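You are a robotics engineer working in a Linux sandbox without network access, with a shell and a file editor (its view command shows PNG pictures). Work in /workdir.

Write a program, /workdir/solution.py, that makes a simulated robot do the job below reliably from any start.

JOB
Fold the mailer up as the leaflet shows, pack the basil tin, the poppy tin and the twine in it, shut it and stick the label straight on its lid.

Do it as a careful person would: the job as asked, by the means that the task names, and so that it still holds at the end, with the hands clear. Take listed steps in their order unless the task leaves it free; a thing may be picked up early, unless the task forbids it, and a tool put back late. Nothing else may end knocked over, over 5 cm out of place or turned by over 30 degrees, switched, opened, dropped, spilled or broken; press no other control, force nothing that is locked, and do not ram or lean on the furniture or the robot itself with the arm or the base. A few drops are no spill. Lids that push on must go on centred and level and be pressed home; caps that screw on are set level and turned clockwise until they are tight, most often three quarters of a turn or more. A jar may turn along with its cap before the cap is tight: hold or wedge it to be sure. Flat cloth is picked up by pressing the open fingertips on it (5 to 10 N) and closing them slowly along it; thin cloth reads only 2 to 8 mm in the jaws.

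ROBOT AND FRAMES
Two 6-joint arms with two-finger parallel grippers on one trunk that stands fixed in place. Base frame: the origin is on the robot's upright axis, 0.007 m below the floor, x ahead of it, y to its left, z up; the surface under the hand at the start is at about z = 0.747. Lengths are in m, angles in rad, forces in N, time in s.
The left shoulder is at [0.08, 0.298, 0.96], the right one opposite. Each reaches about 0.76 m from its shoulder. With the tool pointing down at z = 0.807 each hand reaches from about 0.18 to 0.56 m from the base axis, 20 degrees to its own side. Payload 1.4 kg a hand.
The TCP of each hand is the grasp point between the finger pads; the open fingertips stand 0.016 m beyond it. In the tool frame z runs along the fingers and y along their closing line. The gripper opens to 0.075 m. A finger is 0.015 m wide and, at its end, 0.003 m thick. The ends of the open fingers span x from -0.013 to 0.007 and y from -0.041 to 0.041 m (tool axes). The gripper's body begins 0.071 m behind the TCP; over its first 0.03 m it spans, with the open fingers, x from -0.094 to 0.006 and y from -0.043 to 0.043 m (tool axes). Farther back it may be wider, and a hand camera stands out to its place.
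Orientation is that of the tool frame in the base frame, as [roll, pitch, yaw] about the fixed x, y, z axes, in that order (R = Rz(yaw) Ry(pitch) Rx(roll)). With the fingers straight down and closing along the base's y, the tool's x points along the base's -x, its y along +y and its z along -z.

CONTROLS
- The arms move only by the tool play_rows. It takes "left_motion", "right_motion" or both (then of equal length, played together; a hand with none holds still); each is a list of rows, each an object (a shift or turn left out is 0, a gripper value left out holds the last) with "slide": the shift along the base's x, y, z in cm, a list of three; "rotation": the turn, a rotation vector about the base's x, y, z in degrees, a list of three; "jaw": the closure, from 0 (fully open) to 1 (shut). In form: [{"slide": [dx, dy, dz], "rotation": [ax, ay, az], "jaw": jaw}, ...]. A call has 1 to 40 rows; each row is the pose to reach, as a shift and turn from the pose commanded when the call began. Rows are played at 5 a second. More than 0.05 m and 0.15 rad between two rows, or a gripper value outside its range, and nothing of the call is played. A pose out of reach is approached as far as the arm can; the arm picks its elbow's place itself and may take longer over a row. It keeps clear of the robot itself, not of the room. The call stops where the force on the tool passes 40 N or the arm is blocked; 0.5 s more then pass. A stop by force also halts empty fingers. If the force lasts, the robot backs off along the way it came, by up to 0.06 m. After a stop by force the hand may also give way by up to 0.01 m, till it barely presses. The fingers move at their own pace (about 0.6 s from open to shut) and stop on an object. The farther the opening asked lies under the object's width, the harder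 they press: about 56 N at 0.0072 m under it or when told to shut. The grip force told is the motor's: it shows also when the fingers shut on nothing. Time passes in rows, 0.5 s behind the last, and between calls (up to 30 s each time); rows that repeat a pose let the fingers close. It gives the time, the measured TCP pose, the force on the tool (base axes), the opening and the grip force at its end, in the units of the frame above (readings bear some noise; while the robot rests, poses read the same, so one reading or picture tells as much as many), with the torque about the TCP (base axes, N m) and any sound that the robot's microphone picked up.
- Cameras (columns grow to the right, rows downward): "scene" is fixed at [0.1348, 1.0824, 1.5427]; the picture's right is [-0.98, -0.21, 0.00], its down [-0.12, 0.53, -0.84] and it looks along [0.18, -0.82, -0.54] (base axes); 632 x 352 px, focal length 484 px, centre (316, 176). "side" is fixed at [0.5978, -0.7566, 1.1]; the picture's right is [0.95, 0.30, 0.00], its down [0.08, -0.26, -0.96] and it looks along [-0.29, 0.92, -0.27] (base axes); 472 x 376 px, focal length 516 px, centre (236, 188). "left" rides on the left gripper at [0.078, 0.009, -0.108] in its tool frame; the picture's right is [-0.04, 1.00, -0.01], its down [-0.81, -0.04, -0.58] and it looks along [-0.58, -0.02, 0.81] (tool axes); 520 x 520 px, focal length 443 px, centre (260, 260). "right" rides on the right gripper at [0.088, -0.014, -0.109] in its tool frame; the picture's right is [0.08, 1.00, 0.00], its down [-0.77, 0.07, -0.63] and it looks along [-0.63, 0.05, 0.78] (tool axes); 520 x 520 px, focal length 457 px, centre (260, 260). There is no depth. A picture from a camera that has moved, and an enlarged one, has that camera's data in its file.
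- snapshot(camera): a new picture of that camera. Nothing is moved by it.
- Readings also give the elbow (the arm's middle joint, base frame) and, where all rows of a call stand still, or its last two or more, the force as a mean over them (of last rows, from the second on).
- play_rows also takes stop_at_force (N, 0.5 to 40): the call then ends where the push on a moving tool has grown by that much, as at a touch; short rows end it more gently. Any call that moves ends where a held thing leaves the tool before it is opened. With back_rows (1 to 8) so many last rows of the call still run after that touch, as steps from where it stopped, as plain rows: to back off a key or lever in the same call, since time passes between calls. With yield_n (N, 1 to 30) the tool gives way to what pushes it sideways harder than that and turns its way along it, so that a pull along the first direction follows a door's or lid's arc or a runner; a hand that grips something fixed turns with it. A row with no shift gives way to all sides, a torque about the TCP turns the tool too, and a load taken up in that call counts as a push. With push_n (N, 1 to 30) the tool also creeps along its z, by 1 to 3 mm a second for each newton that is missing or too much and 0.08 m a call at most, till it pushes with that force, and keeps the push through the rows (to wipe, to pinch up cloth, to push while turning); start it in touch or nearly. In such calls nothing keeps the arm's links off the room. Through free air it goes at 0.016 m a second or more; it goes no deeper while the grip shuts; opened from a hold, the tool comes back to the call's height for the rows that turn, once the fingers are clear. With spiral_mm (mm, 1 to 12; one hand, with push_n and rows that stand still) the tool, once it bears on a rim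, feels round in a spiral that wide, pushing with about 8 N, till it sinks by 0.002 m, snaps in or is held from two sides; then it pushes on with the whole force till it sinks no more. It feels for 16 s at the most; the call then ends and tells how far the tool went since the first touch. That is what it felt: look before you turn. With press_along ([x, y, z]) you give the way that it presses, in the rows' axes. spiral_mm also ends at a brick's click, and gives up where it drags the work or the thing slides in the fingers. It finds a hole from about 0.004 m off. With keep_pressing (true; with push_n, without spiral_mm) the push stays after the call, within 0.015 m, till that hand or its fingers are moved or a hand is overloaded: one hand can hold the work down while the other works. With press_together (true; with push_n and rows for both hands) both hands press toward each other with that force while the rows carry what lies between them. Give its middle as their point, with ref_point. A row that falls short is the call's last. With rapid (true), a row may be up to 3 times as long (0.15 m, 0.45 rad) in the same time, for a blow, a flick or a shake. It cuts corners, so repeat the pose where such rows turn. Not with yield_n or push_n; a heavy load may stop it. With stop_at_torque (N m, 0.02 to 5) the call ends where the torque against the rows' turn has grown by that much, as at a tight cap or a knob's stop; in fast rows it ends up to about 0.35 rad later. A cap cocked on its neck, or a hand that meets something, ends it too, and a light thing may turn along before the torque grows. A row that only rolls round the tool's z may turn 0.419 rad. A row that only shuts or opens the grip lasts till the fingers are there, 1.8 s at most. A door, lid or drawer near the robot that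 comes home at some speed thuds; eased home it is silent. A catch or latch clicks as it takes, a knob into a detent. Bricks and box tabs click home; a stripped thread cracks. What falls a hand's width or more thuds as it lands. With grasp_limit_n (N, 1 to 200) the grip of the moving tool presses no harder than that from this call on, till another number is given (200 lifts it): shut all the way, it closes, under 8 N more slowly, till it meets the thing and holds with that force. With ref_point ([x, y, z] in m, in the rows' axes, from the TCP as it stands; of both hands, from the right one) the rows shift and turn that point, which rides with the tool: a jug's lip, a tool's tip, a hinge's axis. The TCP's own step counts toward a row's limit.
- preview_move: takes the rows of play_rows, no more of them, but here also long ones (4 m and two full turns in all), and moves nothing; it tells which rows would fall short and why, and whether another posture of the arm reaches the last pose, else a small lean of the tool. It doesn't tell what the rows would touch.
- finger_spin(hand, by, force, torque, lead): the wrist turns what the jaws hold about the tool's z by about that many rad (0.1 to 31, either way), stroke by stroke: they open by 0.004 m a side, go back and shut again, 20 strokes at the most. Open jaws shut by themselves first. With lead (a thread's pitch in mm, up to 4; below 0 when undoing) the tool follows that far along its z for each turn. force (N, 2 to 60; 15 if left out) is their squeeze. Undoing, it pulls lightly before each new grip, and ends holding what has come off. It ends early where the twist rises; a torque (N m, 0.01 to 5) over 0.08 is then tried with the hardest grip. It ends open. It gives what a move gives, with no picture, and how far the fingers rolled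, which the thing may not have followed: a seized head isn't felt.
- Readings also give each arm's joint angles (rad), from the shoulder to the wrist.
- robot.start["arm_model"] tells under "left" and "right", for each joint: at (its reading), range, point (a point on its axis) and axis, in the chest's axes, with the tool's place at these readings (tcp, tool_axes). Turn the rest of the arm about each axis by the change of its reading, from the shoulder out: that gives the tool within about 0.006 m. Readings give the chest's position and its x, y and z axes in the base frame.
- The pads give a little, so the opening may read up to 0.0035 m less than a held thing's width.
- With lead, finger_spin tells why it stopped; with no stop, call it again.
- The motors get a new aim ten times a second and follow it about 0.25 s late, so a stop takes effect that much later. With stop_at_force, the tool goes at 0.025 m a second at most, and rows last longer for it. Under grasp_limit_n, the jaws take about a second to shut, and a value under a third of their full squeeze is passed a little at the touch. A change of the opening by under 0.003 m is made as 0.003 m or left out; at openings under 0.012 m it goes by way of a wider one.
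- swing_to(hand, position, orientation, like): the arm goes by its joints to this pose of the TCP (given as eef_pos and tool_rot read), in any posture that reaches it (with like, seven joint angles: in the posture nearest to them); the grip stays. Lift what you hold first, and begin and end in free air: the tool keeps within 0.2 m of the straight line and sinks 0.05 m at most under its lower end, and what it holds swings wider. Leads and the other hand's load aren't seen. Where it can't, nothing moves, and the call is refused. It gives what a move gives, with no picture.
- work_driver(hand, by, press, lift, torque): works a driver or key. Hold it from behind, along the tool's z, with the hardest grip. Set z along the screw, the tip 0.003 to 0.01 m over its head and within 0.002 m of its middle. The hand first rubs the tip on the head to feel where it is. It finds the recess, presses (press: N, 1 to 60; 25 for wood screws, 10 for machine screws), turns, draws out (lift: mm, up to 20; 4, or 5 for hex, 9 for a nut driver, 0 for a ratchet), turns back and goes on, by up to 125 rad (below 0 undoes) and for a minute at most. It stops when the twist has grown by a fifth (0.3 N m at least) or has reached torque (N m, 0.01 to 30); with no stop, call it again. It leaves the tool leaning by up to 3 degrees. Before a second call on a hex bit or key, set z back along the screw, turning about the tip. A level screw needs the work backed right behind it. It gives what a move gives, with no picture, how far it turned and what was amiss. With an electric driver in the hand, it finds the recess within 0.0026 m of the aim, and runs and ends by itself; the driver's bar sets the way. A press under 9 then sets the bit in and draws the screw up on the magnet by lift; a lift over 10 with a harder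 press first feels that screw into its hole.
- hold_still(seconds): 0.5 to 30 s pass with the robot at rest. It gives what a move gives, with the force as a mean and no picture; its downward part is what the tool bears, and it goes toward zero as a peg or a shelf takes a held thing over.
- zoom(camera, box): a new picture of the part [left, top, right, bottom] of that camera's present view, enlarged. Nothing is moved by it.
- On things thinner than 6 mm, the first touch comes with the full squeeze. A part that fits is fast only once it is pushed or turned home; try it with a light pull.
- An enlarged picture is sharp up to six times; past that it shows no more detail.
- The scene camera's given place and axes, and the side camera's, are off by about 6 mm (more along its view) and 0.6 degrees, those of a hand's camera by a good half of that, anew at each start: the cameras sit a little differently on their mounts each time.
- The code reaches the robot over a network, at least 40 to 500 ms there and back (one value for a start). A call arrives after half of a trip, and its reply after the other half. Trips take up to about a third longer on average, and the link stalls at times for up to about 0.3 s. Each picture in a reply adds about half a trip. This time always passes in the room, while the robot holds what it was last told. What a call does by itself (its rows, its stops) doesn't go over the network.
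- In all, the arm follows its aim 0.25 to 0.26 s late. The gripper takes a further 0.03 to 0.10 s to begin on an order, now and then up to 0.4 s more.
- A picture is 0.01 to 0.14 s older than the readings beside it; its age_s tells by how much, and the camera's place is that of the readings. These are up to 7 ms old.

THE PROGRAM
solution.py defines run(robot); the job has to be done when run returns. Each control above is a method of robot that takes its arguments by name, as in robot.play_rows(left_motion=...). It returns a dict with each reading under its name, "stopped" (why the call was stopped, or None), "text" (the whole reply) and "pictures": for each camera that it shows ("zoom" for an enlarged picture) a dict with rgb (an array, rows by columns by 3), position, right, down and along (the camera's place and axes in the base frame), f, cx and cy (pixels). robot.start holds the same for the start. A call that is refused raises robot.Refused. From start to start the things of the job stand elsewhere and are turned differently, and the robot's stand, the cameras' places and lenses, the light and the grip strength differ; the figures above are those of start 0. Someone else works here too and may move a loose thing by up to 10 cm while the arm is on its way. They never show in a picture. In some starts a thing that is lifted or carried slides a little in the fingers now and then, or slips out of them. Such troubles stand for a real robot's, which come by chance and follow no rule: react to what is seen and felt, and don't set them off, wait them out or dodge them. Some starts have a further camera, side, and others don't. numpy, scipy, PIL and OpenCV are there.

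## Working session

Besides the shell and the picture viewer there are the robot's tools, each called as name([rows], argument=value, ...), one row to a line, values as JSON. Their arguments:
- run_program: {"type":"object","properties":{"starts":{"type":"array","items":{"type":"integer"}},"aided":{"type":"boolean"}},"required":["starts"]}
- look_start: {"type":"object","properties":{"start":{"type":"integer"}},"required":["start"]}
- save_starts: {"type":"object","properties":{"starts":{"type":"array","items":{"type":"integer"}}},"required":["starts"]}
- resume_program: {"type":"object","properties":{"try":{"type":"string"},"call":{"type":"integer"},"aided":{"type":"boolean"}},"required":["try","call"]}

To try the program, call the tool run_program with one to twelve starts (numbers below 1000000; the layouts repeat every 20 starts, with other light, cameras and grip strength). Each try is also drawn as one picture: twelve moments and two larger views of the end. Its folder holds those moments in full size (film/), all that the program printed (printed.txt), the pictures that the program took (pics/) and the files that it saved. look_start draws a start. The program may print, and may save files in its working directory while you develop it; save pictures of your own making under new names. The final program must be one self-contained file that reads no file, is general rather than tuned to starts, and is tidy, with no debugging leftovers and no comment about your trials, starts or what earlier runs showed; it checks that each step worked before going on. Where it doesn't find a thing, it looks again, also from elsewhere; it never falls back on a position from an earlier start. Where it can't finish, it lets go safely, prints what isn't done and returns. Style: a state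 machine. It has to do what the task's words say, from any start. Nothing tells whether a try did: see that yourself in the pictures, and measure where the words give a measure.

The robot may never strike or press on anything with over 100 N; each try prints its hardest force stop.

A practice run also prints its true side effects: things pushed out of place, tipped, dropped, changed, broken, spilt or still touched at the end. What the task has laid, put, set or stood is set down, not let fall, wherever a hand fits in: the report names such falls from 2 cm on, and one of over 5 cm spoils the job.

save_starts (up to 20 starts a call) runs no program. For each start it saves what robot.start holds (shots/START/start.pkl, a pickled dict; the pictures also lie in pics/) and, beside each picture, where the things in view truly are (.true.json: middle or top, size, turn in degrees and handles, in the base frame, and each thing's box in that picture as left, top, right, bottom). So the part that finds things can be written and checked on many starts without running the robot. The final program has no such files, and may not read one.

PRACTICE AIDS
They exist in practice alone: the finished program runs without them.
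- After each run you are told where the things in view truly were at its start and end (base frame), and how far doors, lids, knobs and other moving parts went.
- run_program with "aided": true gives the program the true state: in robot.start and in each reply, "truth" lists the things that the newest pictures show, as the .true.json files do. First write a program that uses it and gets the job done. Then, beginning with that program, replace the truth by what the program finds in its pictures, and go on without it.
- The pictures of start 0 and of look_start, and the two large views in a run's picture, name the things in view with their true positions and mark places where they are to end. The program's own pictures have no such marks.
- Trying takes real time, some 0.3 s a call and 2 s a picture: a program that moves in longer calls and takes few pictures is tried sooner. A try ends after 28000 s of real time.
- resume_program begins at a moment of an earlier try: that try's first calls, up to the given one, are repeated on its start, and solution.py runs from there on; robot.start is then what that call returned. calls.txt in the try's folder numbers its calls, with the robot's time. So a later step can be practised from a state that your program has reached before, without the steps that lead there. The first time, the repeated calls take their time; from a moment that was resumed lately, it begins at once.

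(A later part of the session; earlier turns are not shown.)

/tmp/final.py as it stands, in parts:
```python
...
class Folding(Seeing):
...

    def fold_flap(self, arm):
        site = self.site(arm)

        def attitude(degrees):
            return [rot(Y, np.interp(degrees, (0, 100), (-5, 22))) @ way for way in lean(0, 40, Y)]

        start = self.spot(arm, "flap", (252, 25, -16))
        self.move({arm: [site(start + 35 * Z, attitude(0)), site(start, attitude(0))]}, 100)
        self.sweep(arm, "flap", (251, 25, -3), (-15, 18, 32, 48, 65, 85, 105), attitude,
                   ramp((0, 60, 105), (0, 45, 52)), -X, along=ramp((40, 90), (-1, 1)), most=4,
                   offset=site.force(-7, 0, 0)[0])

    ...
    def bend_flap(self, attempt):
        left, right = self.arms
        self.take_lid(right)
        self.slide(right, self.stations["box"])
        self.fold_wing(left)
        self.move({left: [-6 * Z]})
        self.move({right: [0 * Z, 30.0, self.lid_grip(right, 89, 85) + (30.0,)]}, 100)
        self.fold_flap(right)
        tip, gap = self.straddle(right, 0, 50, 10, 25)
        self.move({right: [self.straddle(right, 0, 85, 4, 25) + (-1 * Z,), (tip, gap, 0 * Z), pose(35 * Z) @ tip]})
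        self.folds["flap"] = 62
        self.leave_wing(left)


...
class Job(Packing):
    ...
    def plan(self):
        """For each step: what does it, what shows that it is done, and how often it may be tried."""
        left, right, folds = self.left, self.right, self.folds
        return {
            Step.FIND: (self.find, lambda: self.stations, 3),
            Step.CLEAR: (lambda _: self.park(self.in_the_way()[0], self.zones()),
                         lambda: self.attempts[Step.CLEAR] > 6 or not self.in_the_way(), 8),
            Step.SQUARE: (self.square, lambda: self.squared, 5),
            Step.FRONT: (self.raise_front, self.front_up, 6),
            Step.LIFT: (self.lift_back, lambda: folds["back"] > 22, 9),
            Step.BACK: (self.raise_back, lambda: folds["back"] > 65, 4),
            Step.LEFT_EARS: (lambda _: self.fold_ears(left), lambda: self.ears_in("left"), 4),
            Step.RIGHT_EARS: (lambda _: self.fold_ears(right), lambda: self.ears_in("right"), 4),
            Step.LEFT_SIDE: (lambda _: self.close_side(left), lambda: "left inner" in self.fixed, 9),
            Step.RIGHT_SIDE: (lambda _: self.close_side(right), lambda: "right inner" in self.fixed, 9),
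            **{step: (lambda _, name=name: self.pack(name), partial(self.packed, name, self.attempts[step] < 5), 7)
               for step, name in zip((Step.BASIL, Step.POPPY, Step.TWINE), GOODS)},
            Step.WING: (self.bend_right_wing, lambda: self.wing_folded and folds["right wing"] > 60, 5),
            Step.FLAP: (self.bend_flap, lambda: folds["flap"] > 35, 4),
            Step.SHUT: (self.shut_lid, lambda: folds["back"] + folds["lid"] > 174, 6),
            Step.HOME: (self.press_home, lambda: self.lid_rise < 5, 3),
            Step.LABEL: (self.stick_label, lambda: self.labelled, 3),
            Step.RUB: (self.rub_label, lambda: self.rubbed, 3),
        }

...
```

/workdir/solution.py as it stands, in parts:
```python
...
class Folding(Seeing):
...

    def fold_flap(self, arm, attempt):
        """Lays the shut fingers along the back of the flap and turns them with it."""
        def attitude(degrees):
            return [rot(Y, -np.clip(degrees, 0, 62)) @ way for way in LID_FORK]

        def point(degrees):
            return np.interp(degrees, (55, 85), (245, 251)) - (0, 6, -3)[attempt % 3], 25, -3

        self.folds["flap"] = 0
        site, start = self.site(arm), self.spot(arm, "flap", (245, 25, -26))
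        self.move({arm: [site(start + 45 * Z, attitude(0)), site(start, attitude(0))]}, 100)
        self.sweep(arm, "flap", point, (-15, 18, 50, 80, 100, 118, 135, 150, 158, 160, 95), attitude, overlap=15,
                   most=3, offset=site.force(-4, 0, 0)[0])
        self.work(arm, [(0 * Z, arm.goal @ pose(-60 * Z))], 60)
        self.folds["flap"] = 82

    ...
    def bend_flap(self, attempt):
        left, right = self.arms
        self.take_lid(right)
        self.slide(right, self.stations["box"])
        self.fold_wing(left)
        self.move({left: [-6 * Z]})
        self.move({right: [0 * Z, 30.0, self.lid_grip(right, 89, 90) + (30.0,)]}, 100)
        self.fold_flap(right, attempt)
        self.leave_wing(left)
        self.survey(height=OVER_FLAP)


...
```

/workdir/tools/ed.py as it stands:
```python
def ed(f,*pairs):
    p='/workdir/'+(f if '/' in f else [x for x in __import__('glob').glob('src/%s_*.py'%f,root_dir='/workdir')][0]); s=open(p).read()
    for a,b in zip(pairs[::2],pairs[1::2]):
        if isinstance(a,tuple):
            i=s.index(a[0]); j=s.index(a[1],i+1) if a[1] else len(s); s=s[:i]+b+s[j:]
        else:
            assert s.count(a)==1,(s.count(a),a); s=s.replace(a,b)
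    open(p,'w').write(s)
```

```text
truly, at the start (base frame, m): mailer middle [0.388, 0.162, 0.747], turned -86.0 degrees; basil tin middle [0.44, 0.577, 0.754], turned -178.0 degrees; mailer inside top [0.392, 0.162, 0.748], turned -86.0 degrees; poppy tin middle [0.52, 0.435, 0.754], turned 171.0 degrees; twine middle [0.451, 0.35, 0.755], turned -159.0 degrees; label middle [0.636, -0.093, 0.82], turned -84.0 degrees; mailer right front ear middle [0.316, 0.034, 0.747], turned to -0.0 degrees (shut 90.0, open 0.0); mailer right wall top middle [0.399, 0.001, 0.747], turned to 0.0 degrees (shut 90.0, open 0.0); mailer right outer wall middle [0.397, 0.031, 0.747], turned to -0.0 degrees (shut 90.0, open 0.0); mailer right inner wall middle [0.401, -0.03, 0.747], turned to 0.0 degrees (shut 90.0, open 0.0); mailer front wall middle [0.307, 0.157, 0.747], turned to -0.0 degrees (shut 90.0, open 0.0); mailer left front ear middle [0.3, 0.28, 0.747], turned to -0.0 degrees (shut 90.0, open 0.0); mailer left inner wall middle [0.376, 0.354, 0.747], turned to 0.0 degrees (shut 90.0, open 0.0); mailer left wall top middle [0.378, 0.324, 0.747], turned to 0.0 degrees (shut 90.0, open 0.0); mailer left outer wall middle [0.38, 0.293, 0.747], turned to -0.0 degrees (shut 90.0, open 0.0); mailer right back ear middle [0.476, 0.044, 0.747], turned to 0.0 degrees (shut 90.0, open 0.0)
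truly, at the end (base frame, m): mailer middle [0.395, -0.004, 0.747], turned -86.0 degrees; basil tin middle [0.413, -0.048, 0.757], turned -175.0 degrees; mailer inside top [0.399, -0.004, 0.748], turned -86.0 degrees; poppy tin middle [0.406, 0.044, 0.757], turned -167.0 degrees; twine middle [0.38, -0.003, 0.758], turned -112.0 degrees; label middle [0.395, -0.024, 0.801], turned -86.0 degrees; mailer left wall top middle [0.388, 0.096, 0.802], turned to 80.5 degrees (shut 90.0, open 0.0); mailer right wall top middle [0.403, -0.104, 0.802], turned to 80.7 degrees (shut 90.0, open 0.0); mailer left front ear middle [0.357, 0.094, 0.773], turned to 89.5 degrees (shut 90.0, open 0.0); mailer right front ear middle [0.372, -0.106, 0.773], turned to 89.5 degrees (shut 90.0, open 0.0); mailer left outer wall middle [0.387, 0.099, 0.774], turned to 89.6 degrees (shut 90.0, open 0.0); mailer left inner wall middle [0.388, 0.092, 0.776], turned to 98.6 degrees (shut 90.0, open 0.0); mailer right outer wall middle [0.403, -0.107, 0.774], turned to 89.6 degrees (shut 90.0, open 0.0); mailer left lid wing middle [0.389, 0.083, 0.78], turned to 103.3 degrees (shut 90.0, open 0.0); mailer left back ear middle [0.417, 0.098, 0.772], turned to 89.5 degrees (shut 90.0, open 0.0); mailer right inner wall middle [0.402, -0.1, 0.776], turned to 98.4 degrees (shut 90.0, open 0.0)
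truly, parts that move: mailer right front ear turns from 90 (shut) to 0 (open) degrees: -0 at the start, -73.8 to 141.2 on the way, 89.5 at the end; mailer right wall top turns from 90 (shut) to 0 (open) degrees: 0 at the start, -0.3 to 99.5 on the way, 80.7 at the end; mailer right outer wall turns from 90 (shut) to 0 (open) degrees: -0 at the start, -0 to 90.5 on the way, 89.6 at the end; mailer right inner wall turns from 90 (shut) to 0 (open) degrees: 0 at the start, 0 to 99.9 on the way, 98.4 at the end; mailer front wall turns from 90 (shut) to 0 (open) degrees: -0 at the start, -0 to 159.8 on the way, 89.3 at the end; mailer left front ear turns from 90 (shut) to 0 (open) degrees: -0 at the start, -73.8 to 146.7 on the way, 89.5 at the end; mailer left inner wall turns from 90 (shut) to 0 (open) degrees: 0 at the start, 0 to 107.3 on the way, 98.6 at the end; mailer left wall top turns from 90 (shut) to 0 (open) degrees: 0 at the start, -0.1 to 97.3 on the way, 80.5 at the end
The label lies 3 mm and 0 degrees from its place.
label at [ -1.6 -20.   54.4] -0.3
FIND CLEAR SQUARE LIFT2 FRONT BACK RIGHT_EARS LEFT_EARS LEFT_SIDE RIGHT_SIDE BASIL POPPY TWINE WING FLAP SHUT HOME LABEL RUB

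start 267: the program ran to its end; ended at 1536 s after 760 calls; force stops 0; side effects: none; picture: runs/106_start267/film.png
truly, at the start (base frame, m): mailer middle [0.33, -0.185, 0.741], turned -111.0 degrees; basil tin middle [0.343, 0.053, 0.749], turned 91.0 degrees; mailer inside top [0.334, -0.186, 0.743], turned -111.0 degrees; poppy tin middle [0.516, 0.036, 0.749], turned 156.0 degrees; twine middle [0.598, 0.068, 0.75], turned -89.0 degrees; label middle [0.463, -0.467, 0.815], turned -70.0 degrees; mailer right outer wall middle [0.284, -0.307, 0.741], turned to -0.0 degrees (shut 90.0, open 0.0); mailer back wall middle [0.407, -0.213, 0.741], turned to -0.0 degrees (shut 90.0, open 0.0); mailer front wall middle [0.254, -0.156, 0.741], turned to -0.0 degrees (shut 90.0, open 0.0); mailer right back ear middle [0.362, -0.329, 0.741], turned to 0.0 degrees (shut 90.0, open 0.0); mailer right wall top middle [0.274, -0.336, 0.741], turned to 0.0 degrees (shut 90.0, open 0.0); mailer right front ear middle [0.212, -0.272, 0.741], turned to -0.0 degrees (shut 90.0, open 0.0); mailer right inner wall middle [0.263, -0.365, 0.741], turned to 0.0 degrees (shut 90.0, open 0.0); mailer lid middle [0.482, -0.241, 0.741], turned to -0.0 degrees (shut 90.0, open 0.0); mailer right lid wing middle [0.443, -0.347, 0.741], turned to 0.0 degrees (shut 90.0, open 0.0); mailer left outer wall middle [0.376, -0.062, 0.741], turned to -0.0 degrees (shut 90.0, open 0.0)
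truly, at the end (base frame, m): mailer middle [0.396, -0.03, 0.741], turned -87.0 degrees; basil tin middle [0.4, -0.076, 0.752], turned 119.0 degrees; mailer inside top [0.4, -0.03, 0.743], turned -87.0 degrees; poppy tin middle [0.411, 0.017, 0.752], turned 158.0 degrees; twine middle [0.379, -0.028, 0.753], turned -87.0 degrees; label middle [0.396, -0.052, 0.796], turned -87.0 degrees; label feeder middle [0.501, -0.453, 0.777], turned -70.0 degrees; mailer right wall top middle [0.401, -0.13, 0.797], turned to 81.2 degrees (shut 90.0, open 0.0); mailer right front ear middle [0.371, -0.132, 0.768], turned to 89.5 degrees (shut 90.0, open 0.0); mailer right outer wall middle [0.402, -0.134, 0.769], turned to 89.6 degrees (shut 90.0, open 0.0); mailer right inner wall middle [0.401, -0.126, 0.77], turned to 97.9 degrees (shut 90.0, open 0.0); mailer right lid wing middle [0.401, -0.121, 0.774], turned to 92.9 degrees (shut 90.0, open 0.0); mailer right back ear middle [0.431, -0.129, 0.767], turned to 89.5 degrees (shut 90.0, open 0.0)
truly, parts that move: mailer right outer wall turns from 90 (shut) to 0 (open) degrees: -0 at the start, -0 to 90.4 on the way, 89.6 at the end; mailer back wall turns from 90 (shut) to 0 (open) degrees: -0 at the start, -0 to 91.4 on the way, 91.2 at the end; mailer front wall turns from 90 (shut) to 0 (open) degrees: -0 at the start, -0 to 160.6 on the way, 89.2 at the end; mailer right back ear turns from 90 (shut) to 0 (open) degrees: 0 at the start, -2.8 to 154.2 on the way, 89.5 at the end; mailer right wall top turns from 90 (shut) to 0 (open) degrees: 0 at the start, -0.4 to 99.5 on the way, 81.2 at the end; mailer right front ear turns from 90 (shut) to 0 (open) degrees: -0 at the start, -76.6 to 147 on the way, 89.5 at the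 end; mailer right inner wall turns from 90 (shut) to 0 (open) degrees: 0 at the start, 0 to 109.4 on the way, 97.9 at the end; mailer lid turns from 90 (shut) to 0 (open) degrees: -0 at the start, -2.7 to 91.4 on the way, 91.2 at the end
The label lies 5 mm and 0 degrees from its place.
label at [ -1.2 -21.8  54.7] -0.0
FIND CLEAR3 SQUARE LIFT2 FRONT BACK RIGHT_EARS LEFT_EARS LEFT_SIDE RIGHT_SIDE BASIL POPPY TWINE WING FLAP SHUT HOME LABEL RUB

start 268: the program ran to its end; ended at 1915 s after 863 calls; force stops 0; side effects: none; picture: runs/106_start268/film.png
truly, at the start (base frame, m): mailer middle [0.33, 0.018, 0.738], turned -101.0 degrees; basil tin middle [0.263, 0.258, 0.745], turned 45.0 degrees; mailer inside top [0.334, 0.017, 0.74], turned -101.0 degrees; poppy tin middle [0.381, 0.295, 0.745], turned -13.0 degrees; twine middle [0.615, 0.238, 0.747], turned 51.0 degrees; label middle [0.423, -0.281, 0.812], turned -112.0 degrees; mailer right outer wall middle [0.305, -0.111, 0.738], turned to -0.0 degrees (shut 90.0, open 0.0); mailer right wall top middle [0.299, -0.141, 0.738], turned to 0.0 degrees (shut 90.0, open 0.0); mailer right back ear middle [0.385, -0.119, 0.738], turned to 0.0 degrees (shut 90.0, open 0.0); mailer right front ear middle [0.227, -0.088, 0.738], turned to -0.0 degrees (shut 90.0, open 0.0); mailer right inner wall middle [0.293, -0.171, 0.738], turned to 0.0 degrees (shut 90.0, open 0.0); mailer back wall middle [0.41, 0.002, 0.738], turned to -0.0 degrees (shut 90.0, open 0.0); mailer front wall middle [0.25, 0.033, 0.738], turned to -0.0 degrees (shut 90.0, open 0.0); mailer right lid wing middle [0.468, -0.123, 0.738], turned to 0.0 degrees (shut 90.0, open 0.0); mailer lid middle [0.488, -0.013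, 0.738], turned to -0.0 degrees (shut 90.0, open 0.0); mailer left inner wall middle [0.366, 0.206, 0.738], turned to 0.0 degrees (shut 90.0, open 0.0)
truly, at the end (base frame, m): mailer middle [0.388, 0.003, 0.738], turned -88.0 degrees; basil tin middle [0.403, -0.046, 0.748], turned 16.0 degrees; mailer inside top [0.392, 0.003, 0.74], turned -88.0 degrees; poppy tin middle [0.396, 0.052, 0.748], turned -6.0 degrees; twine middle [0.379, 0.002, 0.75], turned 54.0 degrees; label middle [0.391, -0.017, 0.793], turned -89.0 degrees; label feeder middle [0.461, -0.296, 0.774], turned -112.0 degrees; mailer left wall top middle [0.384, 0.103, 0.794], turned to 80.5 degrees (shut 90.0, open 0.0); mailer right wall top middle [0.393, -0.097, 0.794], turned to 80.4 degrees (shut 90.0, open 0.0); mailer left front ear middle [0.353, 0.102, 0.765], turned to 89.5 degrees (shut 90.0, open 0.0); mailer right front ear middle [0.362, -0.098, 0.765], turned to 89.5 degrees (shut 90.0, open 0.0); mailer left outer wall middle [0.384, 0.106, 0.766], turned to 89.6 degrees (shut 90.0, open 0.0); mailer right outer wall middle [0.393, -0.1, 0.766], turned to 89.6 degrees (shut 90.0, open 0.0); mailer left inner wall middle [0.384, 0.099, 0.768], turned to 98.6 degrees (shut 90.0, open 0.0); mailer right inner wall middle [0.393, -0.093, 0.768], turned to 98.7 degrees (shut 90.0, open 0.0); mailer left lid wing middle [0.385, 0.09, 0.772], turned to 103.3 degrees (shut 90.0, open 0.0)
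truly, parts that move: mailer right outer wall turns from 90 (shut) to 0 (open) degrees: -0 at the start, -0 to 90.5 on the way, 89.6 at the end; mailer right wall top turns from 90 (shut) to 0 (open) degrees: 0 at the start, -0.3 to 98.4 on the way, 80.4 at the end; mailer right back ear turns from 90 (shut) to 0 (open) degrees: 0 at the start, -3.5 to 152.4 on the way, 89.5 at the end; mailer right front ear turns from 90 (shut) to 0 (open) degrees: -0 at the start, -76.7 to 141.4 on the way, 89.5 at the end; mailer right inner wall turns from 90 (shut) to 0 (open) degrees: 0 at the start, 0 to 111.2 on the way, 98.7 at the end; mailer back wall turns from 90 (shut) to 0 (open) degrees: -0 at the start, -0 to 91.4 on the way, 91.2 at the end; mailer front wall turns from 90 (shut) to 0 (open) degrees: -0 at the start, -0 to 160.6 on the way, 89.3 at the end; mailer right lid wing turns from 90 (shut) to 0 (open) degrees: 0 at the start, 0 to 172 on the way, 93.8 at the end
Trouble in packing the poppy tin: the poppy tin has moved
The label lies 2 mm and 2 degrees from its place.
label at [  1.7 -20.2  54.5] -1.5
FIND CLEAR3 SQUARE LIFT2 FRONT BACK RIGHT_EARS LEFT_EARS LEFT_SIDE RIGHT_SIDE2 BASIL POPPY2 TWINE WING FLAP SHUT HOME LABEL RUB
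```

```bash
cd /workdir; for s in 251 252 253 256 258 261 263 264 265 266 267 268; do echo -n "$s "; grep -h "^   flap 160\|pinched\|^   lid 70" runs/106_start$s/trace.txt | sed 's/ d \[.*//; s/B9[01] //; s/  */ /g; s/\. / /g; s/\.\]/]/g; s/finger//' | tr '\n' '|'; echo; done; ./show 106_start251 RIGHT_SIDE BASIL 140; ./show 106_start256 LIFT FRONT 140
```

```text
251  flap 160 L-0 F151  [ 31 -26 -7]| pinched 42.6 of 45.1 6.0 N [ 5 -1 -4] L6 F116  [33 10 -6]| lid 70 [ 2 -1 1] 37.4 L75 F116  [24 11 -3]|
252  flap 160 L-1 F154  [ 28 -26 -8]| pinched 42.2 of 44.7 11.4 N [ 8 0 -2] L7 F117  [32 10 -6]| lid 70 [ 4 -2 1] 38.8 L74 F114  [25 11 -5]|
253  flap 160 L-2 F93  [ 12 -25 -7]| pinched 47.1 of 48.1 8.3 N [8 2 1] L14 F116  [33 10 -3]| lid 70 [4 2 1] 43.3 L76 F116  [25 10 -4]|
256  flap 160 L-0 F144  [ 24 -24 -5]| pinched 45.8 of 46.2 12.6 N [ 4 2 -2] L7 F116  [37 7 -5]| lid 70 [6 0 1] 42.2 L73 F112  [31 10 -5]|
258  flap 160 L-0 F154  [ 26 -27 -6]| pinched 43.5 of 44.7 7.1 N [ 7 -1 -3] L6 F116  [34 10 -6]| lid 70 [ 2 -2 -1] 40.6 L72 F116  [30 10 -4]|
261  flap 160 L1 F148  [ 29 -27 -6]| pinched 42.8 of 45.1 13.2 N [ 4 0 -3] L5 F116  [35 10 -6]| lid 70 [4 1 3] 38.9 L76 F115  [25 9 -5]|
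263  flap 160 L-0 F152  [ 28 -24 -9]| pinched 42.2 of 45.0 13.9 N [ 9 -1 -3] L8 F116  [33 11 -8]| lid 70 [ 6 -1 3] 38.8 L77 F116  [23 10 -5]|
264  flap 160 L0 F147  [ 36 -21 -6]| pinched 45.0 of 45.4 9.8 N [ 5 1 -1] L8 F116  [35 7 -5]| lid 70 [ 3 -1 1] 39.9 L75 F116  [27 8 -4]|
265  flap 160 L-0 F93  [ 8 -17 -5]| pinched 45.7 of 47.8 9.7 N [7 4 0] L17 F116  [29 7 -3]| lid 70 [4 0 1] 41.9 L74 F116  [29 9 -5]|
266  flap 160 L-1 F145  [ 31 -25 -7]| pinched 43.5 of 44.8 13.9 N [ 4 0 -3] L6 F116  [35 10 -6]| lid 70 [ 5 -0 3] 39.5 L76 F116  [27 11 -4]|
267  flap 160 L-0 F152  [ 31 -16 -7]| pinched 44.4 of 45.5 9.9 N [ 5 -2 -2] L7 F116  [35 12 -5]| lid 70 [ 4 -2 1] 41.1 L75 F116  [27 13 -4]|
268  flap 160 L0 F150  [ 30 -23 -5]| pinched 43.5 of 44.8 9.7 N [ 5 -0 -3] L6 F116  [35 10 -5]| lid 70 [ 5 -1 1] 38.6 L76 F116  [27 10 -3]|
RIGHT_SIDE #0 call 404 t 836
 fit [414] 0.95 moved 1 5 0.2 |
 set down [ 1. -0. -1.]
 right outer 40:1.2/-1 65:1.0/-0 92:1.0/1
 right top 60:2.6/-3
 right top 90:2.5/-4
 right inner 35:2.9/-3 70:2.3/6
 again 16.6
 drawn 12.8 33 [2. 4. 3.]
 fit [434] 0.92 moved 2 6 -0.0 RO=49 RT=89 RI=19 |
 fit [440] 0.94 moved 6 3 -0.8 | RFE=73/85
RIGHT_SIDE #1 call 440 t 918
 fit [445] 0.93 moved -0 0 0.1 | RFE=72/85
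 fit [455] 0.89 moved -3 2 0.1 |
 right outer 80:1.8/-5 92:1.5/4
 right inner 35:2.9/-5 70:1.9/-3
 drawn 8.6 47 [2. 1. 1.]
 fit [474] 0.81 moved -1 2 -0.2 RO=91 |
 fit [480] 0.88 moved 4 1 -0.8 | RFE=73/90
RIGHT_SIDE #2 call 480 t 998
 fit [485] 0.90 moved 0 1 0.1 RFE=88 |
 fit [493] 0.85 moved -1 -0 0.4 |
 right outer 80:0.0/-2 92:0.0/5
 right inner 35:2.9/-8 70:1.8/-6
 drawn 8.6 31 [2. 2. 0.]
 fit [509] 0.85 moved -0 0 0.2 RT=82 RI=99 |
 unsettled [513] [5. 4. 2.] [4. 4. 3.]
 drawn 8.6 34 [1. 3. 1.]
 fit [529] 0.92 moved -0 1 -0.4 RO=49 RT=45 RI=75 |
 fit [535] 0.93 moved 2 1 -0.3 |
RIGHT_SIDE #3 call 535 t 1102
 fit [540] 0.95 moved -0 0 0.0 |
 fit [548] 0.91 moved -1 -0 -0.0 |
 right outer 80:1.7/-4 92:1.5/4
 right inner 35:2.9/-6 70:1.8/-6
 drawn 9.0 30 [2. 3. 1.]
 fit [564] 0.86 moved -1 1 -0.3 RO=91 RT=82 RI=99 |
 [569] ['heard: click, click']
 fit [578] 0.91 moved 1 0 0.0 |
 fit [584] 0.95 moved 8 -1 -0.4 |
BASIL #0 call 584 t 1194
LIFT #0 call 190 t 361
 right travel spare 2 ends 67 0
 hold [-1.4 1.7 -0.1] [0.8 0.9 0.1] force [ 2.9 1. 26.2]
 pry z 0.9 edge 1.6
 left wing 15:2.0/3 28:2.9/-23 42:1.0/-16
 fit [209] 1.00 moved 1 0 -0.9 | 
LIFT #1 call 209 t 398
 right travel spare 2 ends 66 1
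 hold [-1.5 2. 0.1] [ 1.3 1. -0.2] force [ 1.8 0.8 23.7]
 pry z 1.1 edge 2.0
 left wing 15:2.0/-16 28:1.0/-21 42:1.0/-19
 fit [228] 1.00 moved 3 2 -2.8 | 
LIFT #2 call 228 t 436
 hold [-0.9 1.7 0.2] [ 1.1 1.1 -0.1] force [ 2. 0.9 24.4]
 pry z 1.1 edge 1.0
 left wing 15:2.0/3 28:2.7/-20 42:1.0/-13
 fit [247] 1.00 moved 1 1 -0.7 | 
LIFT #3 call 247 t 473
 hold [-1.6 1.2 -0.2] [0.4 0.4 0. ] force [ 1.9 1.1 24.8]
 pry z 1.2 edge 1.7
 left wing 15:2.0/1 28:2.2/0 42:2.3/-22
 fit [266] 1.00 moved 1 1 -0.9 LW=7 | 
LIFT #4 call 266 t 511
 hold [-1.3 1.5 -0. ] [ 1.2 1. -0.1] force [ 1.1 -0.2 24.5]
 pry z 1.1 edge 3.6
 left wing 15:2.0/-5 28:1.0/-5 42:1.0/-1
 fit [285] 1.00 moved 3 2 -2.2 LW=21 | 
LIFT #5 call 285 t 548
 hold [-1.7 0.5 0.4] [-0.1 -0. 0.1] force [-3.9 0.4 23.8]
 under [-2. -7. -2.]
 back 25:2.1/0 50:2.2/4 82:3.2/-4 35:0.0/0
 fit [305] 0.99 moved 0 1 -0.0 B=32 | 
FRONT #0 call 305 t 597
```

```bash
cd /workdir; ./show 106_start253 FLAP SHUT 140; ./show 106_start252 TWINE WING 140;  ./show 106_start268 RIGHT_SIDE BASIL 140; cat tools/head.txt
```

```text
FLAP #0 call 606 t 1193
 fit [616] 0.62 moved 7 -1 3.3 |
 left wing 45:3.0/-11 90:2.0/-1 135:2.0/4
 wing gap 0.0
!! Trouble in folding the lid's left wing and its flap in: the fingers missed the left wing
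 fit [635] 0.92 moved 8 -9 -6.0 LW=-1 |
FLAP #1 call 635 t 1269
 fit [645] 0.96 moved 2 -2 0.5 |
 left wing 45:3.0/-1 90:2.8/-0 135:2.7/1
 wing gap 6.5
 flap 160 B90 L-2 F93 finger [ 12. -25. -7.] d [ 3. -5.]
 flap 18:7.1/-12 50:6.1/-13 80:4.9/-0 100:4.8/7 118:5.5/12 135:7.4/7 150:8.8/3 158:8.8/-0 160:8.7/-4 95:0.7/9
 fit [677] 0.94 moved 10 -6 3.1 Fl=56 LW=103 |
 fit [682] 0.96 moved -1 -0 -0.1 |
SHUT #0 call 682 t 1363
TWINE #0 call 524 t 1096
 goods [528] t[674 339]err[-1 2]
 goods [531] t[673 339]err[-2 3]
 goods [534] t[678 335]err[ 3 -2]
 twine tilt 35 heading 0 gap 35.4 of 40.0 short [-0. -0. 1.]
 twine down, short [4. 0. 2.]
 fit [557] 0.96 moved 0 0 -0.0 |
TWINE #1 call 557 t 1156
 goods [561] t[452 310]err[1 1]
 goods [564] t[450 310]err[-1 1]
 twine tilt 31 heading 0 gap 35.4 of 40.0 short [ 1. -3. 1.]
 twine down, short [ 4. -3. -1.]
 goods [586] b[397 -64]err[1 0] p[396 30]err[-2 0] t[373 -17]err[0 1]
 fit [591] 0.96 moved 0 0 0.1 |
WING #0 call 591 t 1220
RIGHT_SIDE #0 call 460 t 1012
 fit [470] 0.93 moved -1 4 0.3 | 
 set down [ 4. -10. 4.]
 right outer 40:1.2/-0 65:1.2/-4 92:0.6/-3
 right top 60:2.6/-4
 right top 90:2.5/-3
 right inner 35:2.9/0 70:2.8/8
 drawn 9.9 10 [3. 1. 2.]
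 fit [490] 0.85 moved -5 4 -0.8 RO=89 RT=81 RI=99 | 
 drawn 8.6 30 [3. 0. 2.]
 fit [511] 0.95 moved 1 0 -0.6 RO=48 RT=45 RI=75 | 
 fit [517] 0.93 moved 5 5 -0.2 | RFE=71/85
RIGHT_SIDE #1 call 517 t 1145
 fit [522] 0.94 moved -0 -0 0.0 | RFE=71/85
 fit [532] 0.93 moved -6 2 -0.1 | 
 right outer 80:1.9/-3 92:2.1/3
 right inner 35:2.9/-12 70:1.8/-6
 [542] ['heard: click, click']
 drawn 9.3 9 [3. 0. 3.]
 fit [549] 0.94 moved -2 2 -0.3 | 
 fit [555] 0.95 moved 2 -2 0.1 | 
BASIL #0 call 555 t 1239
"""Folds a flat mailer into a box, packs two tins and the twine, shuts the lid and sticks the label on.

The job is a state machine (Step, Job.plan, Job.run). Each state has an action, a check that tells from pictures,
touch or sound whether it is done, and a number of attempts. After each action the mailer's place and folds are
measured anew by fitting a hinged model of its panels to the hand cameras' pictures. The flat blank also serves as
the target on which the errors of the arms' readings are learned.

Lengths are in mm, forces in N, fold and hand angles in degrees, joint angles in rad.
"""
```

```bash
cd /workdir; cat > /tmp/e.py <<'EOF'
exec(open('tools/ed.py').read())
ed('g','(55, 85), (245, 251)) - (0, 6, -3)[attempt % 3], 25, -3','(55, 85), (246, 254)), 25, -3',
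'def fold_flap(self, arm, attempt):','def fold_flap(self, arm):',
'self.fold_flap(right, attempt)','self.fold_flap(right)',
'(-15, 18, 50, 80, 100, 118, 135, 150, 158, 160, 95)','(-15, 18, 50, 80, 100, 110, 120, 135, 150, 158, 95)')
ed('i','lambda: folds["back"] > 22, 9)','lambda: folds["back"] > 22, 12)')
EOF
python3 /tmp/e.py; python3 tools/final.py; wc solution.py; cat src/h_pack.py
```

```text
unused const INTER_LINEAR
unused const MORPH_ELLIPSE
unused const RETR_EXTERNAL
unused const BORDER_CONSTANT
unused const MORPH_OPEN
unused const BORDER_REPLICATE
unused const CHAIN_APPROX_NONE
unused const MORPH_BLACKHAT
unused const TM_CCORR
2353 lines; over 120: 0 longest 120
  2352  14679 121303 solution.py
# ---------------------------------------------------- packing and labelling

# Where each thing goes in the mailer; how far the fingers lean there to pass between the front wall and the lid;
# and how far short of its place it is lowered, to be slid between the others.
BERTHS = {"basil tin": (vec(11, -46, 0), 43, 0), "poppy tin": (vec(11, 46, 0), 43, 0), "twine": (vec(-11, 0, 0), 31, 7)}
LABEL_PLACE = pose((0, -17, 54.8))


class Packing(Folding):
    def grip(self, foot, tilt, heading, lift=0.0):
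        """Fingertip pose for a drum that stands on this point."""
        turn = rot(Z, heading)
        return pose(foot + turn @ (tilt / 7, 0, 5 + tilt / 18 + lift), turn @ pointing(*lean(tilt, 0, -X)))

    def best_grip(self, name, foot, tilts):
        """The easiest grip of a thing at this point: its ease, tilt and heading."""
        arm, room, options = self.left, self.gauge(self.left, name), []
        for tilt, heading in product(tilts, range(-135, 136, 15)):
            waypoints = [(self.grip(foot, tilt, heading, lift), OPEN) for lift in (0, 40)]
            ease = min(15, self.ease(arm, waypoints, room))
            if ease > -20:
                points, radii = arm.balls(arm.joints_for(waypoints[0][0]), OPEN)
                ahead = (points[:, 0] + radii - 0.3 * (points[:, 2] - self.table)).max()
                ease = min(ease, max(600, foot[0] + 45) - ahead)
            options.append((ease - abs(heading) / 30, ease, tilt, heading))
        return max(options, key=lambda option: option[0])[1:]

    def foot(self, name):
        return vec(*self.goods[name].top[:2], self.table)

    def find_again(self, name):
        """Looks at a thing from near by, and further afield if it has gone."""
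        for turned in 0, 45, -45:
            if name not in self.goods:
                self.find_goods([name])
            picture = self.view(self.left, self.goods[name].top, 230, turned)
            del self.goods[name]
            self.goods.update(self.goods_in(picture))
            if name in self.goods:
                return
        raise Trouble(f"the {name} is not to be seen")

    def reach_for(self, name, tilt, heading):
        """Brings the open fingers over a thing, and gives its foot as it shows from there."""
        arm, foot = self.left, self.foot(name)
        self.travel(arm, (self.grip(foot, tilt, heading, 40), OPEN))
        seen, across = self.goods_in(self.look(arm)).get(name), rot(Z, heading) @ Y
        if seen and np.hypot(*(seen.top - foot)[:2]) < 22:
            return foot + across * (across @ (seen.top - foot))
        self.find_again(name)
        if np.linalg.norm(self.foot(name) - foot) > 10:
            raise Trouble(f"the {name} has moved")
        self.travel(arm, (self.grip(self.foot(name), tilt, heading, 40), OPEN))
        return self.foot(name)

    def pick_up(self, name, tilt, heading):
        arm, foot, radius = self.left, self.reach_for(name, tilt, heading), self.goods[name].radius
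        self.move({arm: [self.grip(foot, tilt, heading, 18)]})
        self.settle(arm, tolerance=2)
        self.move({arm: [self.grip(foot, tilt, heading, 5)]}, 40)
        if arm.short()[2] > -7:
            self.settle(arm, tolerance=2, tries=2)
        if not arm.strained():
            self.move({arm: [self.grip(foot, tilt, heading)]}, 40)
        if np.linalg.norm(arm.short()) < 8:
            self.move({arm: [0.0] * 4}, grasp_limit_n=20)
        self.trace(f'{name} tilt {tilt} heading {heading} gap {arm.gap:.1f} of {2 * radius:.1f} short {arm.short().round()}')
        self.glance('gripped')
        if not -9 < arm.gap - 2 * radius < 5:
            self.move({arm: [OPEN, OPEN, self.grip(foot, tilt, heading, 40)]})
            raise Trouble(f"the fingers missed the {name}")
        del self.goods[name]
        around = [foot + rot(Z, degrees) @ (radius - 10, 0, 10) for degrees in range(0, 360, 60)]
        arm.carrying, arm.taken_at = [(*point, 10) for point in apply(inv(arm.goal), around)], arm.goal
        self.move({arm: [self.grip(foot, tilt, heading, 35)]})

    def set_down(self, name, foot, tilt, heading, height, short=0):
        arm, entry = self.left, foot - short * rot(Z, heading) @ X
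        self.travel(arm, (self.grip(entry, tilt, heading, height), 0.0), 120)
        self.settle(arm, tolerance=2)
        width, arm.carrying = arm.gap, []
        if width < 25:
            raise Trouble(f"the {name} slipped out of the fingers")
        self.move({arm: [self.grip(entry, tilt, heading, 8)]}, 50)
        self.settle(arm, tolerance=2, tries=1)
        self.move({arm: [self.grip(foot, tilt, heading, 5), self.grip(foot, tilt, heading), -1.5 * Z]}, 30)
        self.trace(f'{name} down, short {arm.short().round()}')
        self.glance('down')
        self.goods[name] = Good(foot + 20 * Z, width / 2 + 1)
        self.move({arm: [0 * Z] + [width + 7] * 3}, grasp_limit_n=200)
        self.move({arm: [self.grip(foot, tilt, heading, height)]})

    def park(self, name, zones):
        """Moves a thing to a free place outside the zones, where it is easy to take again."""
        self.find_again(name)
        ease, tilt, heading = self.best_grip(name, self.foot(name), (20, 35, 45, 5, -18))
        if ease <= 0:
            return self.fetch(name)
        others = [good for other, good in self.goods.items() if other != name]
        places = [vec(x, y, self.table) for x, y in product(range(350, 561, 35), range(250, 581, 30))]
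        places.sort(key=lambda place: place[1] + 0.3 * abs(place[0] - 470))
        for spare, place in product((35, 25), places):
            if zone_distance(zones, place) < spare or any(good.distance(place[None]) < 1.8 * spare for good in others):
                continue
            there, later = (self.best_grip(name, place, [t]) for t in (tilt, BERTHS[name][1]))
            if min(there[0], later[0]) > 0:
                self.pick_up(name, tilt, heading)
                return self.set_down(name, place, *there[1:], 35)
        raise Trouble(f"the {name} can't be moved aside")

    def packed(self, name, in_berth=False):
        """Whether a thing lies in the mailer, or even in its berth, where it leaves room for the flap and the rest."""
        if name not in self.goods:
            return False
        x, y, _ = apply(inv(self.mailer), self.goods[name].top)
        return abs(x) < 45 and abs(y) < 88 and not (in_berth and (x < -23 or abs(y - BERTHS[name][0][1]) > 15))

    def shove(self, name, goal, turn):
        """Slides a thing with the fingertips on its top; `turn` gives the hand's orientation over each point."""
        arm, start = self.left, self.goods[name].top
        pull = 2.5 * unit(goal - start)

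        def over(top, height):
            return pose(top + height * Z, turn(top)), 0.0

        self.travel(arm, over(start, 55))
        self.move({arm: [over(start, 12)]})
        self.settle(arm, tolerance=2)
        self.move({arm: [over(start, 0), -5 * Z]}, 30)
        self.trace('on top %s %s' % (arm.short().round(), arm.force))
        self.move({arm: [pull - 5 * Z, over(goal, 0)]}, 30)
        self.trace('slid %s %s' % (arm.short().round(), arm.force))
        self.move({arm: [0 * Z, over(goal, 55)]})
        self.goods[name].top = goal

    def shove_to_berth(self, name):
        def turn(top):
            ahead = np.interp(apply(inv(self.mailer), top)[0], (-30, -11, 11, 30), (16, 30, 42, 52))
            return self.mailer[:3, :3] @ pointing(*lean(ahead, 0, -X))

        self.shove(name, apply(self.mailer, BERTHS[name][0] + 19 * Z), turn)

    def fetch(self, name):
        """Slides a thing that can't be gripped where it stands toward the middle of the left hand's reach."""
        arm, top, room = self.left, self.goods[name].top, self.gauge(self.left, name)
        others = [good for other, good in self.goods.items() if other != name]

        def crowding(goal):
            return -min([35] + [good.distance(np.linspace(top, goal, 5)[1:]).min() for good in others])

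        def ease(R):
            waypoints = [(pose(point + height * Z, R), 0) for point in (top, goal) for height in (4, 55)]
            return min(12, self.ease(arm, waypoints, room)) - R[2, 2]

        goal = min((top + rot(Z, aside) @ unit(vec(450, 330, top[2]) - top) * 70 for aside in (0, 35, -35, 70, -70)),
                   key=crowding)
        best = max((rot(Z, heading) @ pointing(*lean(tilt, 0, camera)) for tilt, heading, camera
                    in product((10, 30, 48, 58, 66), range(-180, 180, 20), (Y, -Y, -X))), key=ease)
        self.trace(f'fetch {name} ease {ease(best):.0f} way {best[:, 2]}')
        self.shove(name, goal, lambda _: best)

    def pack(self, name):
        (berth, tilt, short), yaw = BERTHS[name], yaw_of(self.mailer)
        self.travel(self.right, self.rest(self.right))
        self.find_again(name)
        if not self.packed(name):
            ease, _, heading = self.best_grip(name, self.foot(name), [tilt])
            if ease < 2:
                return self.park(name, [apply(self.mailer, LEFT_ROOM)])
            self.pick_up(name, tilt, heading)
            beside, *across = (self.grip(apply(self.mailer, (berth[0] - 18, y, 0)), tilt, yaw, lift)
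                               for y, lift in ((190, 42), (165, 74), (berth[1], 74)))
            self.travel(self.left, (beside, 0.0), 120)
            self.move({self.left: across}, 100)
            self.set_down(name, apply(self.mailer, berth + CARD / 2 * Z), tilt, yaw, 70, short)
        elif not self.packed(name, in_berth=True):
            self.shove_to_berth(name)
        self.goods.update(self.goods_in(self.view(self.left, self.goods[name].top, 230)))

    def take_label(self):
        """Peels the label off the feeder by its near end. Gives the fingertips' pose in the label's frame."""
        arm, target = self.right, self.mailer @ LABEL_PLACE
        self.travel(self.left, self.site(self.left)((10, 190, 150), lean(0, 30, Y), OPEN))
        self.find_feeder()
        room, label, options = self.gauge(arm, "feeder", "arm"), self.feeder, []
        places = [(label, -70, 30), (label, -31, 1), (label, -15, 70),
                  (target, -15, 75), (target, -60, 25), (target, -27, 22)]
        for camera, swivel in product((-Y, Y), range(-30, 36, 5)):
            R = rot(Y, 32) @ rot(Z, swivel) @ pointing(X, camera)
            ease = self.ease(arm, [(frame @ pose((x, 0, z), R), 24) for frame, x, z in places], room)
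            options.append((min(12, ease) - abs(swivel) / 10, R, swivel, camera))
        _, R, swivel, camera = max(options, key=lambda option: option[0])

        def at(x, z):
            return self.feeder @ pose((x, 0, z), R)

        self.travel(arm, (at(-70, 40), OPEN))
        nearer = self.label_in(self.look(arm), label)
        if nearer is None:
            self.find_feeder()
            self.travel(arm, (at(-70, 40), OPEN))
        else:
            self.feeder = nearer
        self.move({arm: [(at(-70, 15), 40.0), (at(-52, 1), 24.0)]})
        self.settle(arm)
        self.move({arm: [at(-31, 1)]}, 40)
        self.settle(arm)
        self.move({arm: [12.0, (at(-31, 3), 6.0), (at(-31, 5), 0.0), 0.0, 0.0]}, grasp_limit_n=40)
        self.trace(f'label swivel {swivel} {camera[1]} gap {arm.gap:.1f}')
        self.move({arm: [at(x, z) for x, z in ((-30, 8), (-27, 20), (-20, 35), (-15, 55), (-15, 80))]}, 20)
        hanging = inv(pose(R=R)) @ pose(R=rot(Y, 38)) @ pose(31 * X)
        arm.carrying = [(*apply(hanging, (x, y, 0)), 12) for x, y in product((-11, 31), (-18, 18))]
        arm.taken_at = at(-31, 8)
        return pose(R=R), hanging

    def label_near(self, picture, expected):
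        fits = (fit_label(picture, self.arms, expected @ hinge(-31 * X, Z, askew), vec(8, 10, 3, 0.04, 0.08, 0.2))
                for askew in (0, 15, -15))
        label = next((fit for fit in fits if fit is not None), None)
        self.held(picture, label, expected=expected)
        return label

    def held_label(self, hanging):
        """The label as it hangs from the fingers, seen from above together with the lid; or None."""
        for turned in 0, 45, -45:
            expected = self.right.tip @ hanging
            picture = self.view(self.left, apply(expected, 20 * X), 240, turned)
            label = self.label_near(picture, expected)
            if label is not None:
                self.measure([picture])
                return label

    def stick_label(self, attempt):
        arm, helper = self.right, self.left
        (grip, hanging), aim = self.take_label(), self.mailer @ LABEL_PLACE

        def at(x, z):
            return aim @ pose((x, 0, z)) @ grip

        self.travel(arm, (at(-15, 75), 0.0), 120)
        for _ in range(3):
            self.settle(arm)
            label = self.held_label(hanging)
            if label is None:
                raise Trouble("the label is not in the fingers")
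            edge = pose(apply(label, 42.5 * X), rot(Z, np.degrees(np.arctan2(-label[0, 1], label[1, 1]))))
            wanted = self.mailer @ LABEL_PLACE @ pose(42.5 * X)
            edge[2, 3] = wanted[2, 3]
            aim = wanted @ inv(edge) @ pose(-arm.short() * (1, 1, 0)) @ aim
            self.trace('label off %s %.1f' % ((inv(wanted) @ edge)[:2, 3], yaw_of(inv(wanted) @ edge)))
            self.move({arm: [at(-15, 72)]})
            if np.all(apart(edge, wanted) < vec(6, 0.05)):
                break
        site = Site(self.mailer @ LABEL_PLACE, helper)
        self.travel(helper, site((15, 110, 90), SIDEWAYS, 30))
        for x, z in (-18, 55), (-19, 41), (-26, 26), (-31, 10):
            self.move({arm: [at(x, z)]}, 25)
            self.settle(arm, tries=2)
        arm.carrying = []
        self.move({helper: [site((18, 70, 60), SIDEWAYS, 30), site((20, 0, 15), SIDEWAYS, 30)]}, 150)
        self.move({helper: [site((20, 0, 3), SIDEWAYS, 30), -10 * Z]}, 30)
        self.move({arm: [8.0, 8.0]})
        self.move({arm: [at(-38, 10), at(-47, 12), at(-64, 25)]}, 20)
        self.release(helper)
        self.labelled = True

    def rub_label(self, attempt):
        """Presses the label down all over, where it is seen to lie."""
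        arm, upright, wanted = self.left, lean(0, 12, Y), self.mailer @ LABEL_PLACE
        self.travel(self.right, self.rest(self.right))
        label = self.label_near(self.view(arm, wanted[:3, 3], 240, 45 * attempt), wanted)
        if label is None:
            raise Trouble("the label is not on the lid")
        site = Site(pose((*label[:2, 3], wanted[2, 3]), rot(Z, yaw_of(label))), arm)
        self.travel(arm, site((0, -16, 20), upright))
        for x, y in product((0, -30, 30), (-16, 16)):
            above, on = (site((x, y, z), upright) for z in (12, 3))
            self.move({arm: [above, on, -10 * Z, 0 * Z, above]}, 80)
        self.rubbed = True
        distance, angle = apart(site.frame, wanted)
        print(f"The label lies {distance:.0f} mm and {np.degrees(angle):.0f} degrees from its place.")
```

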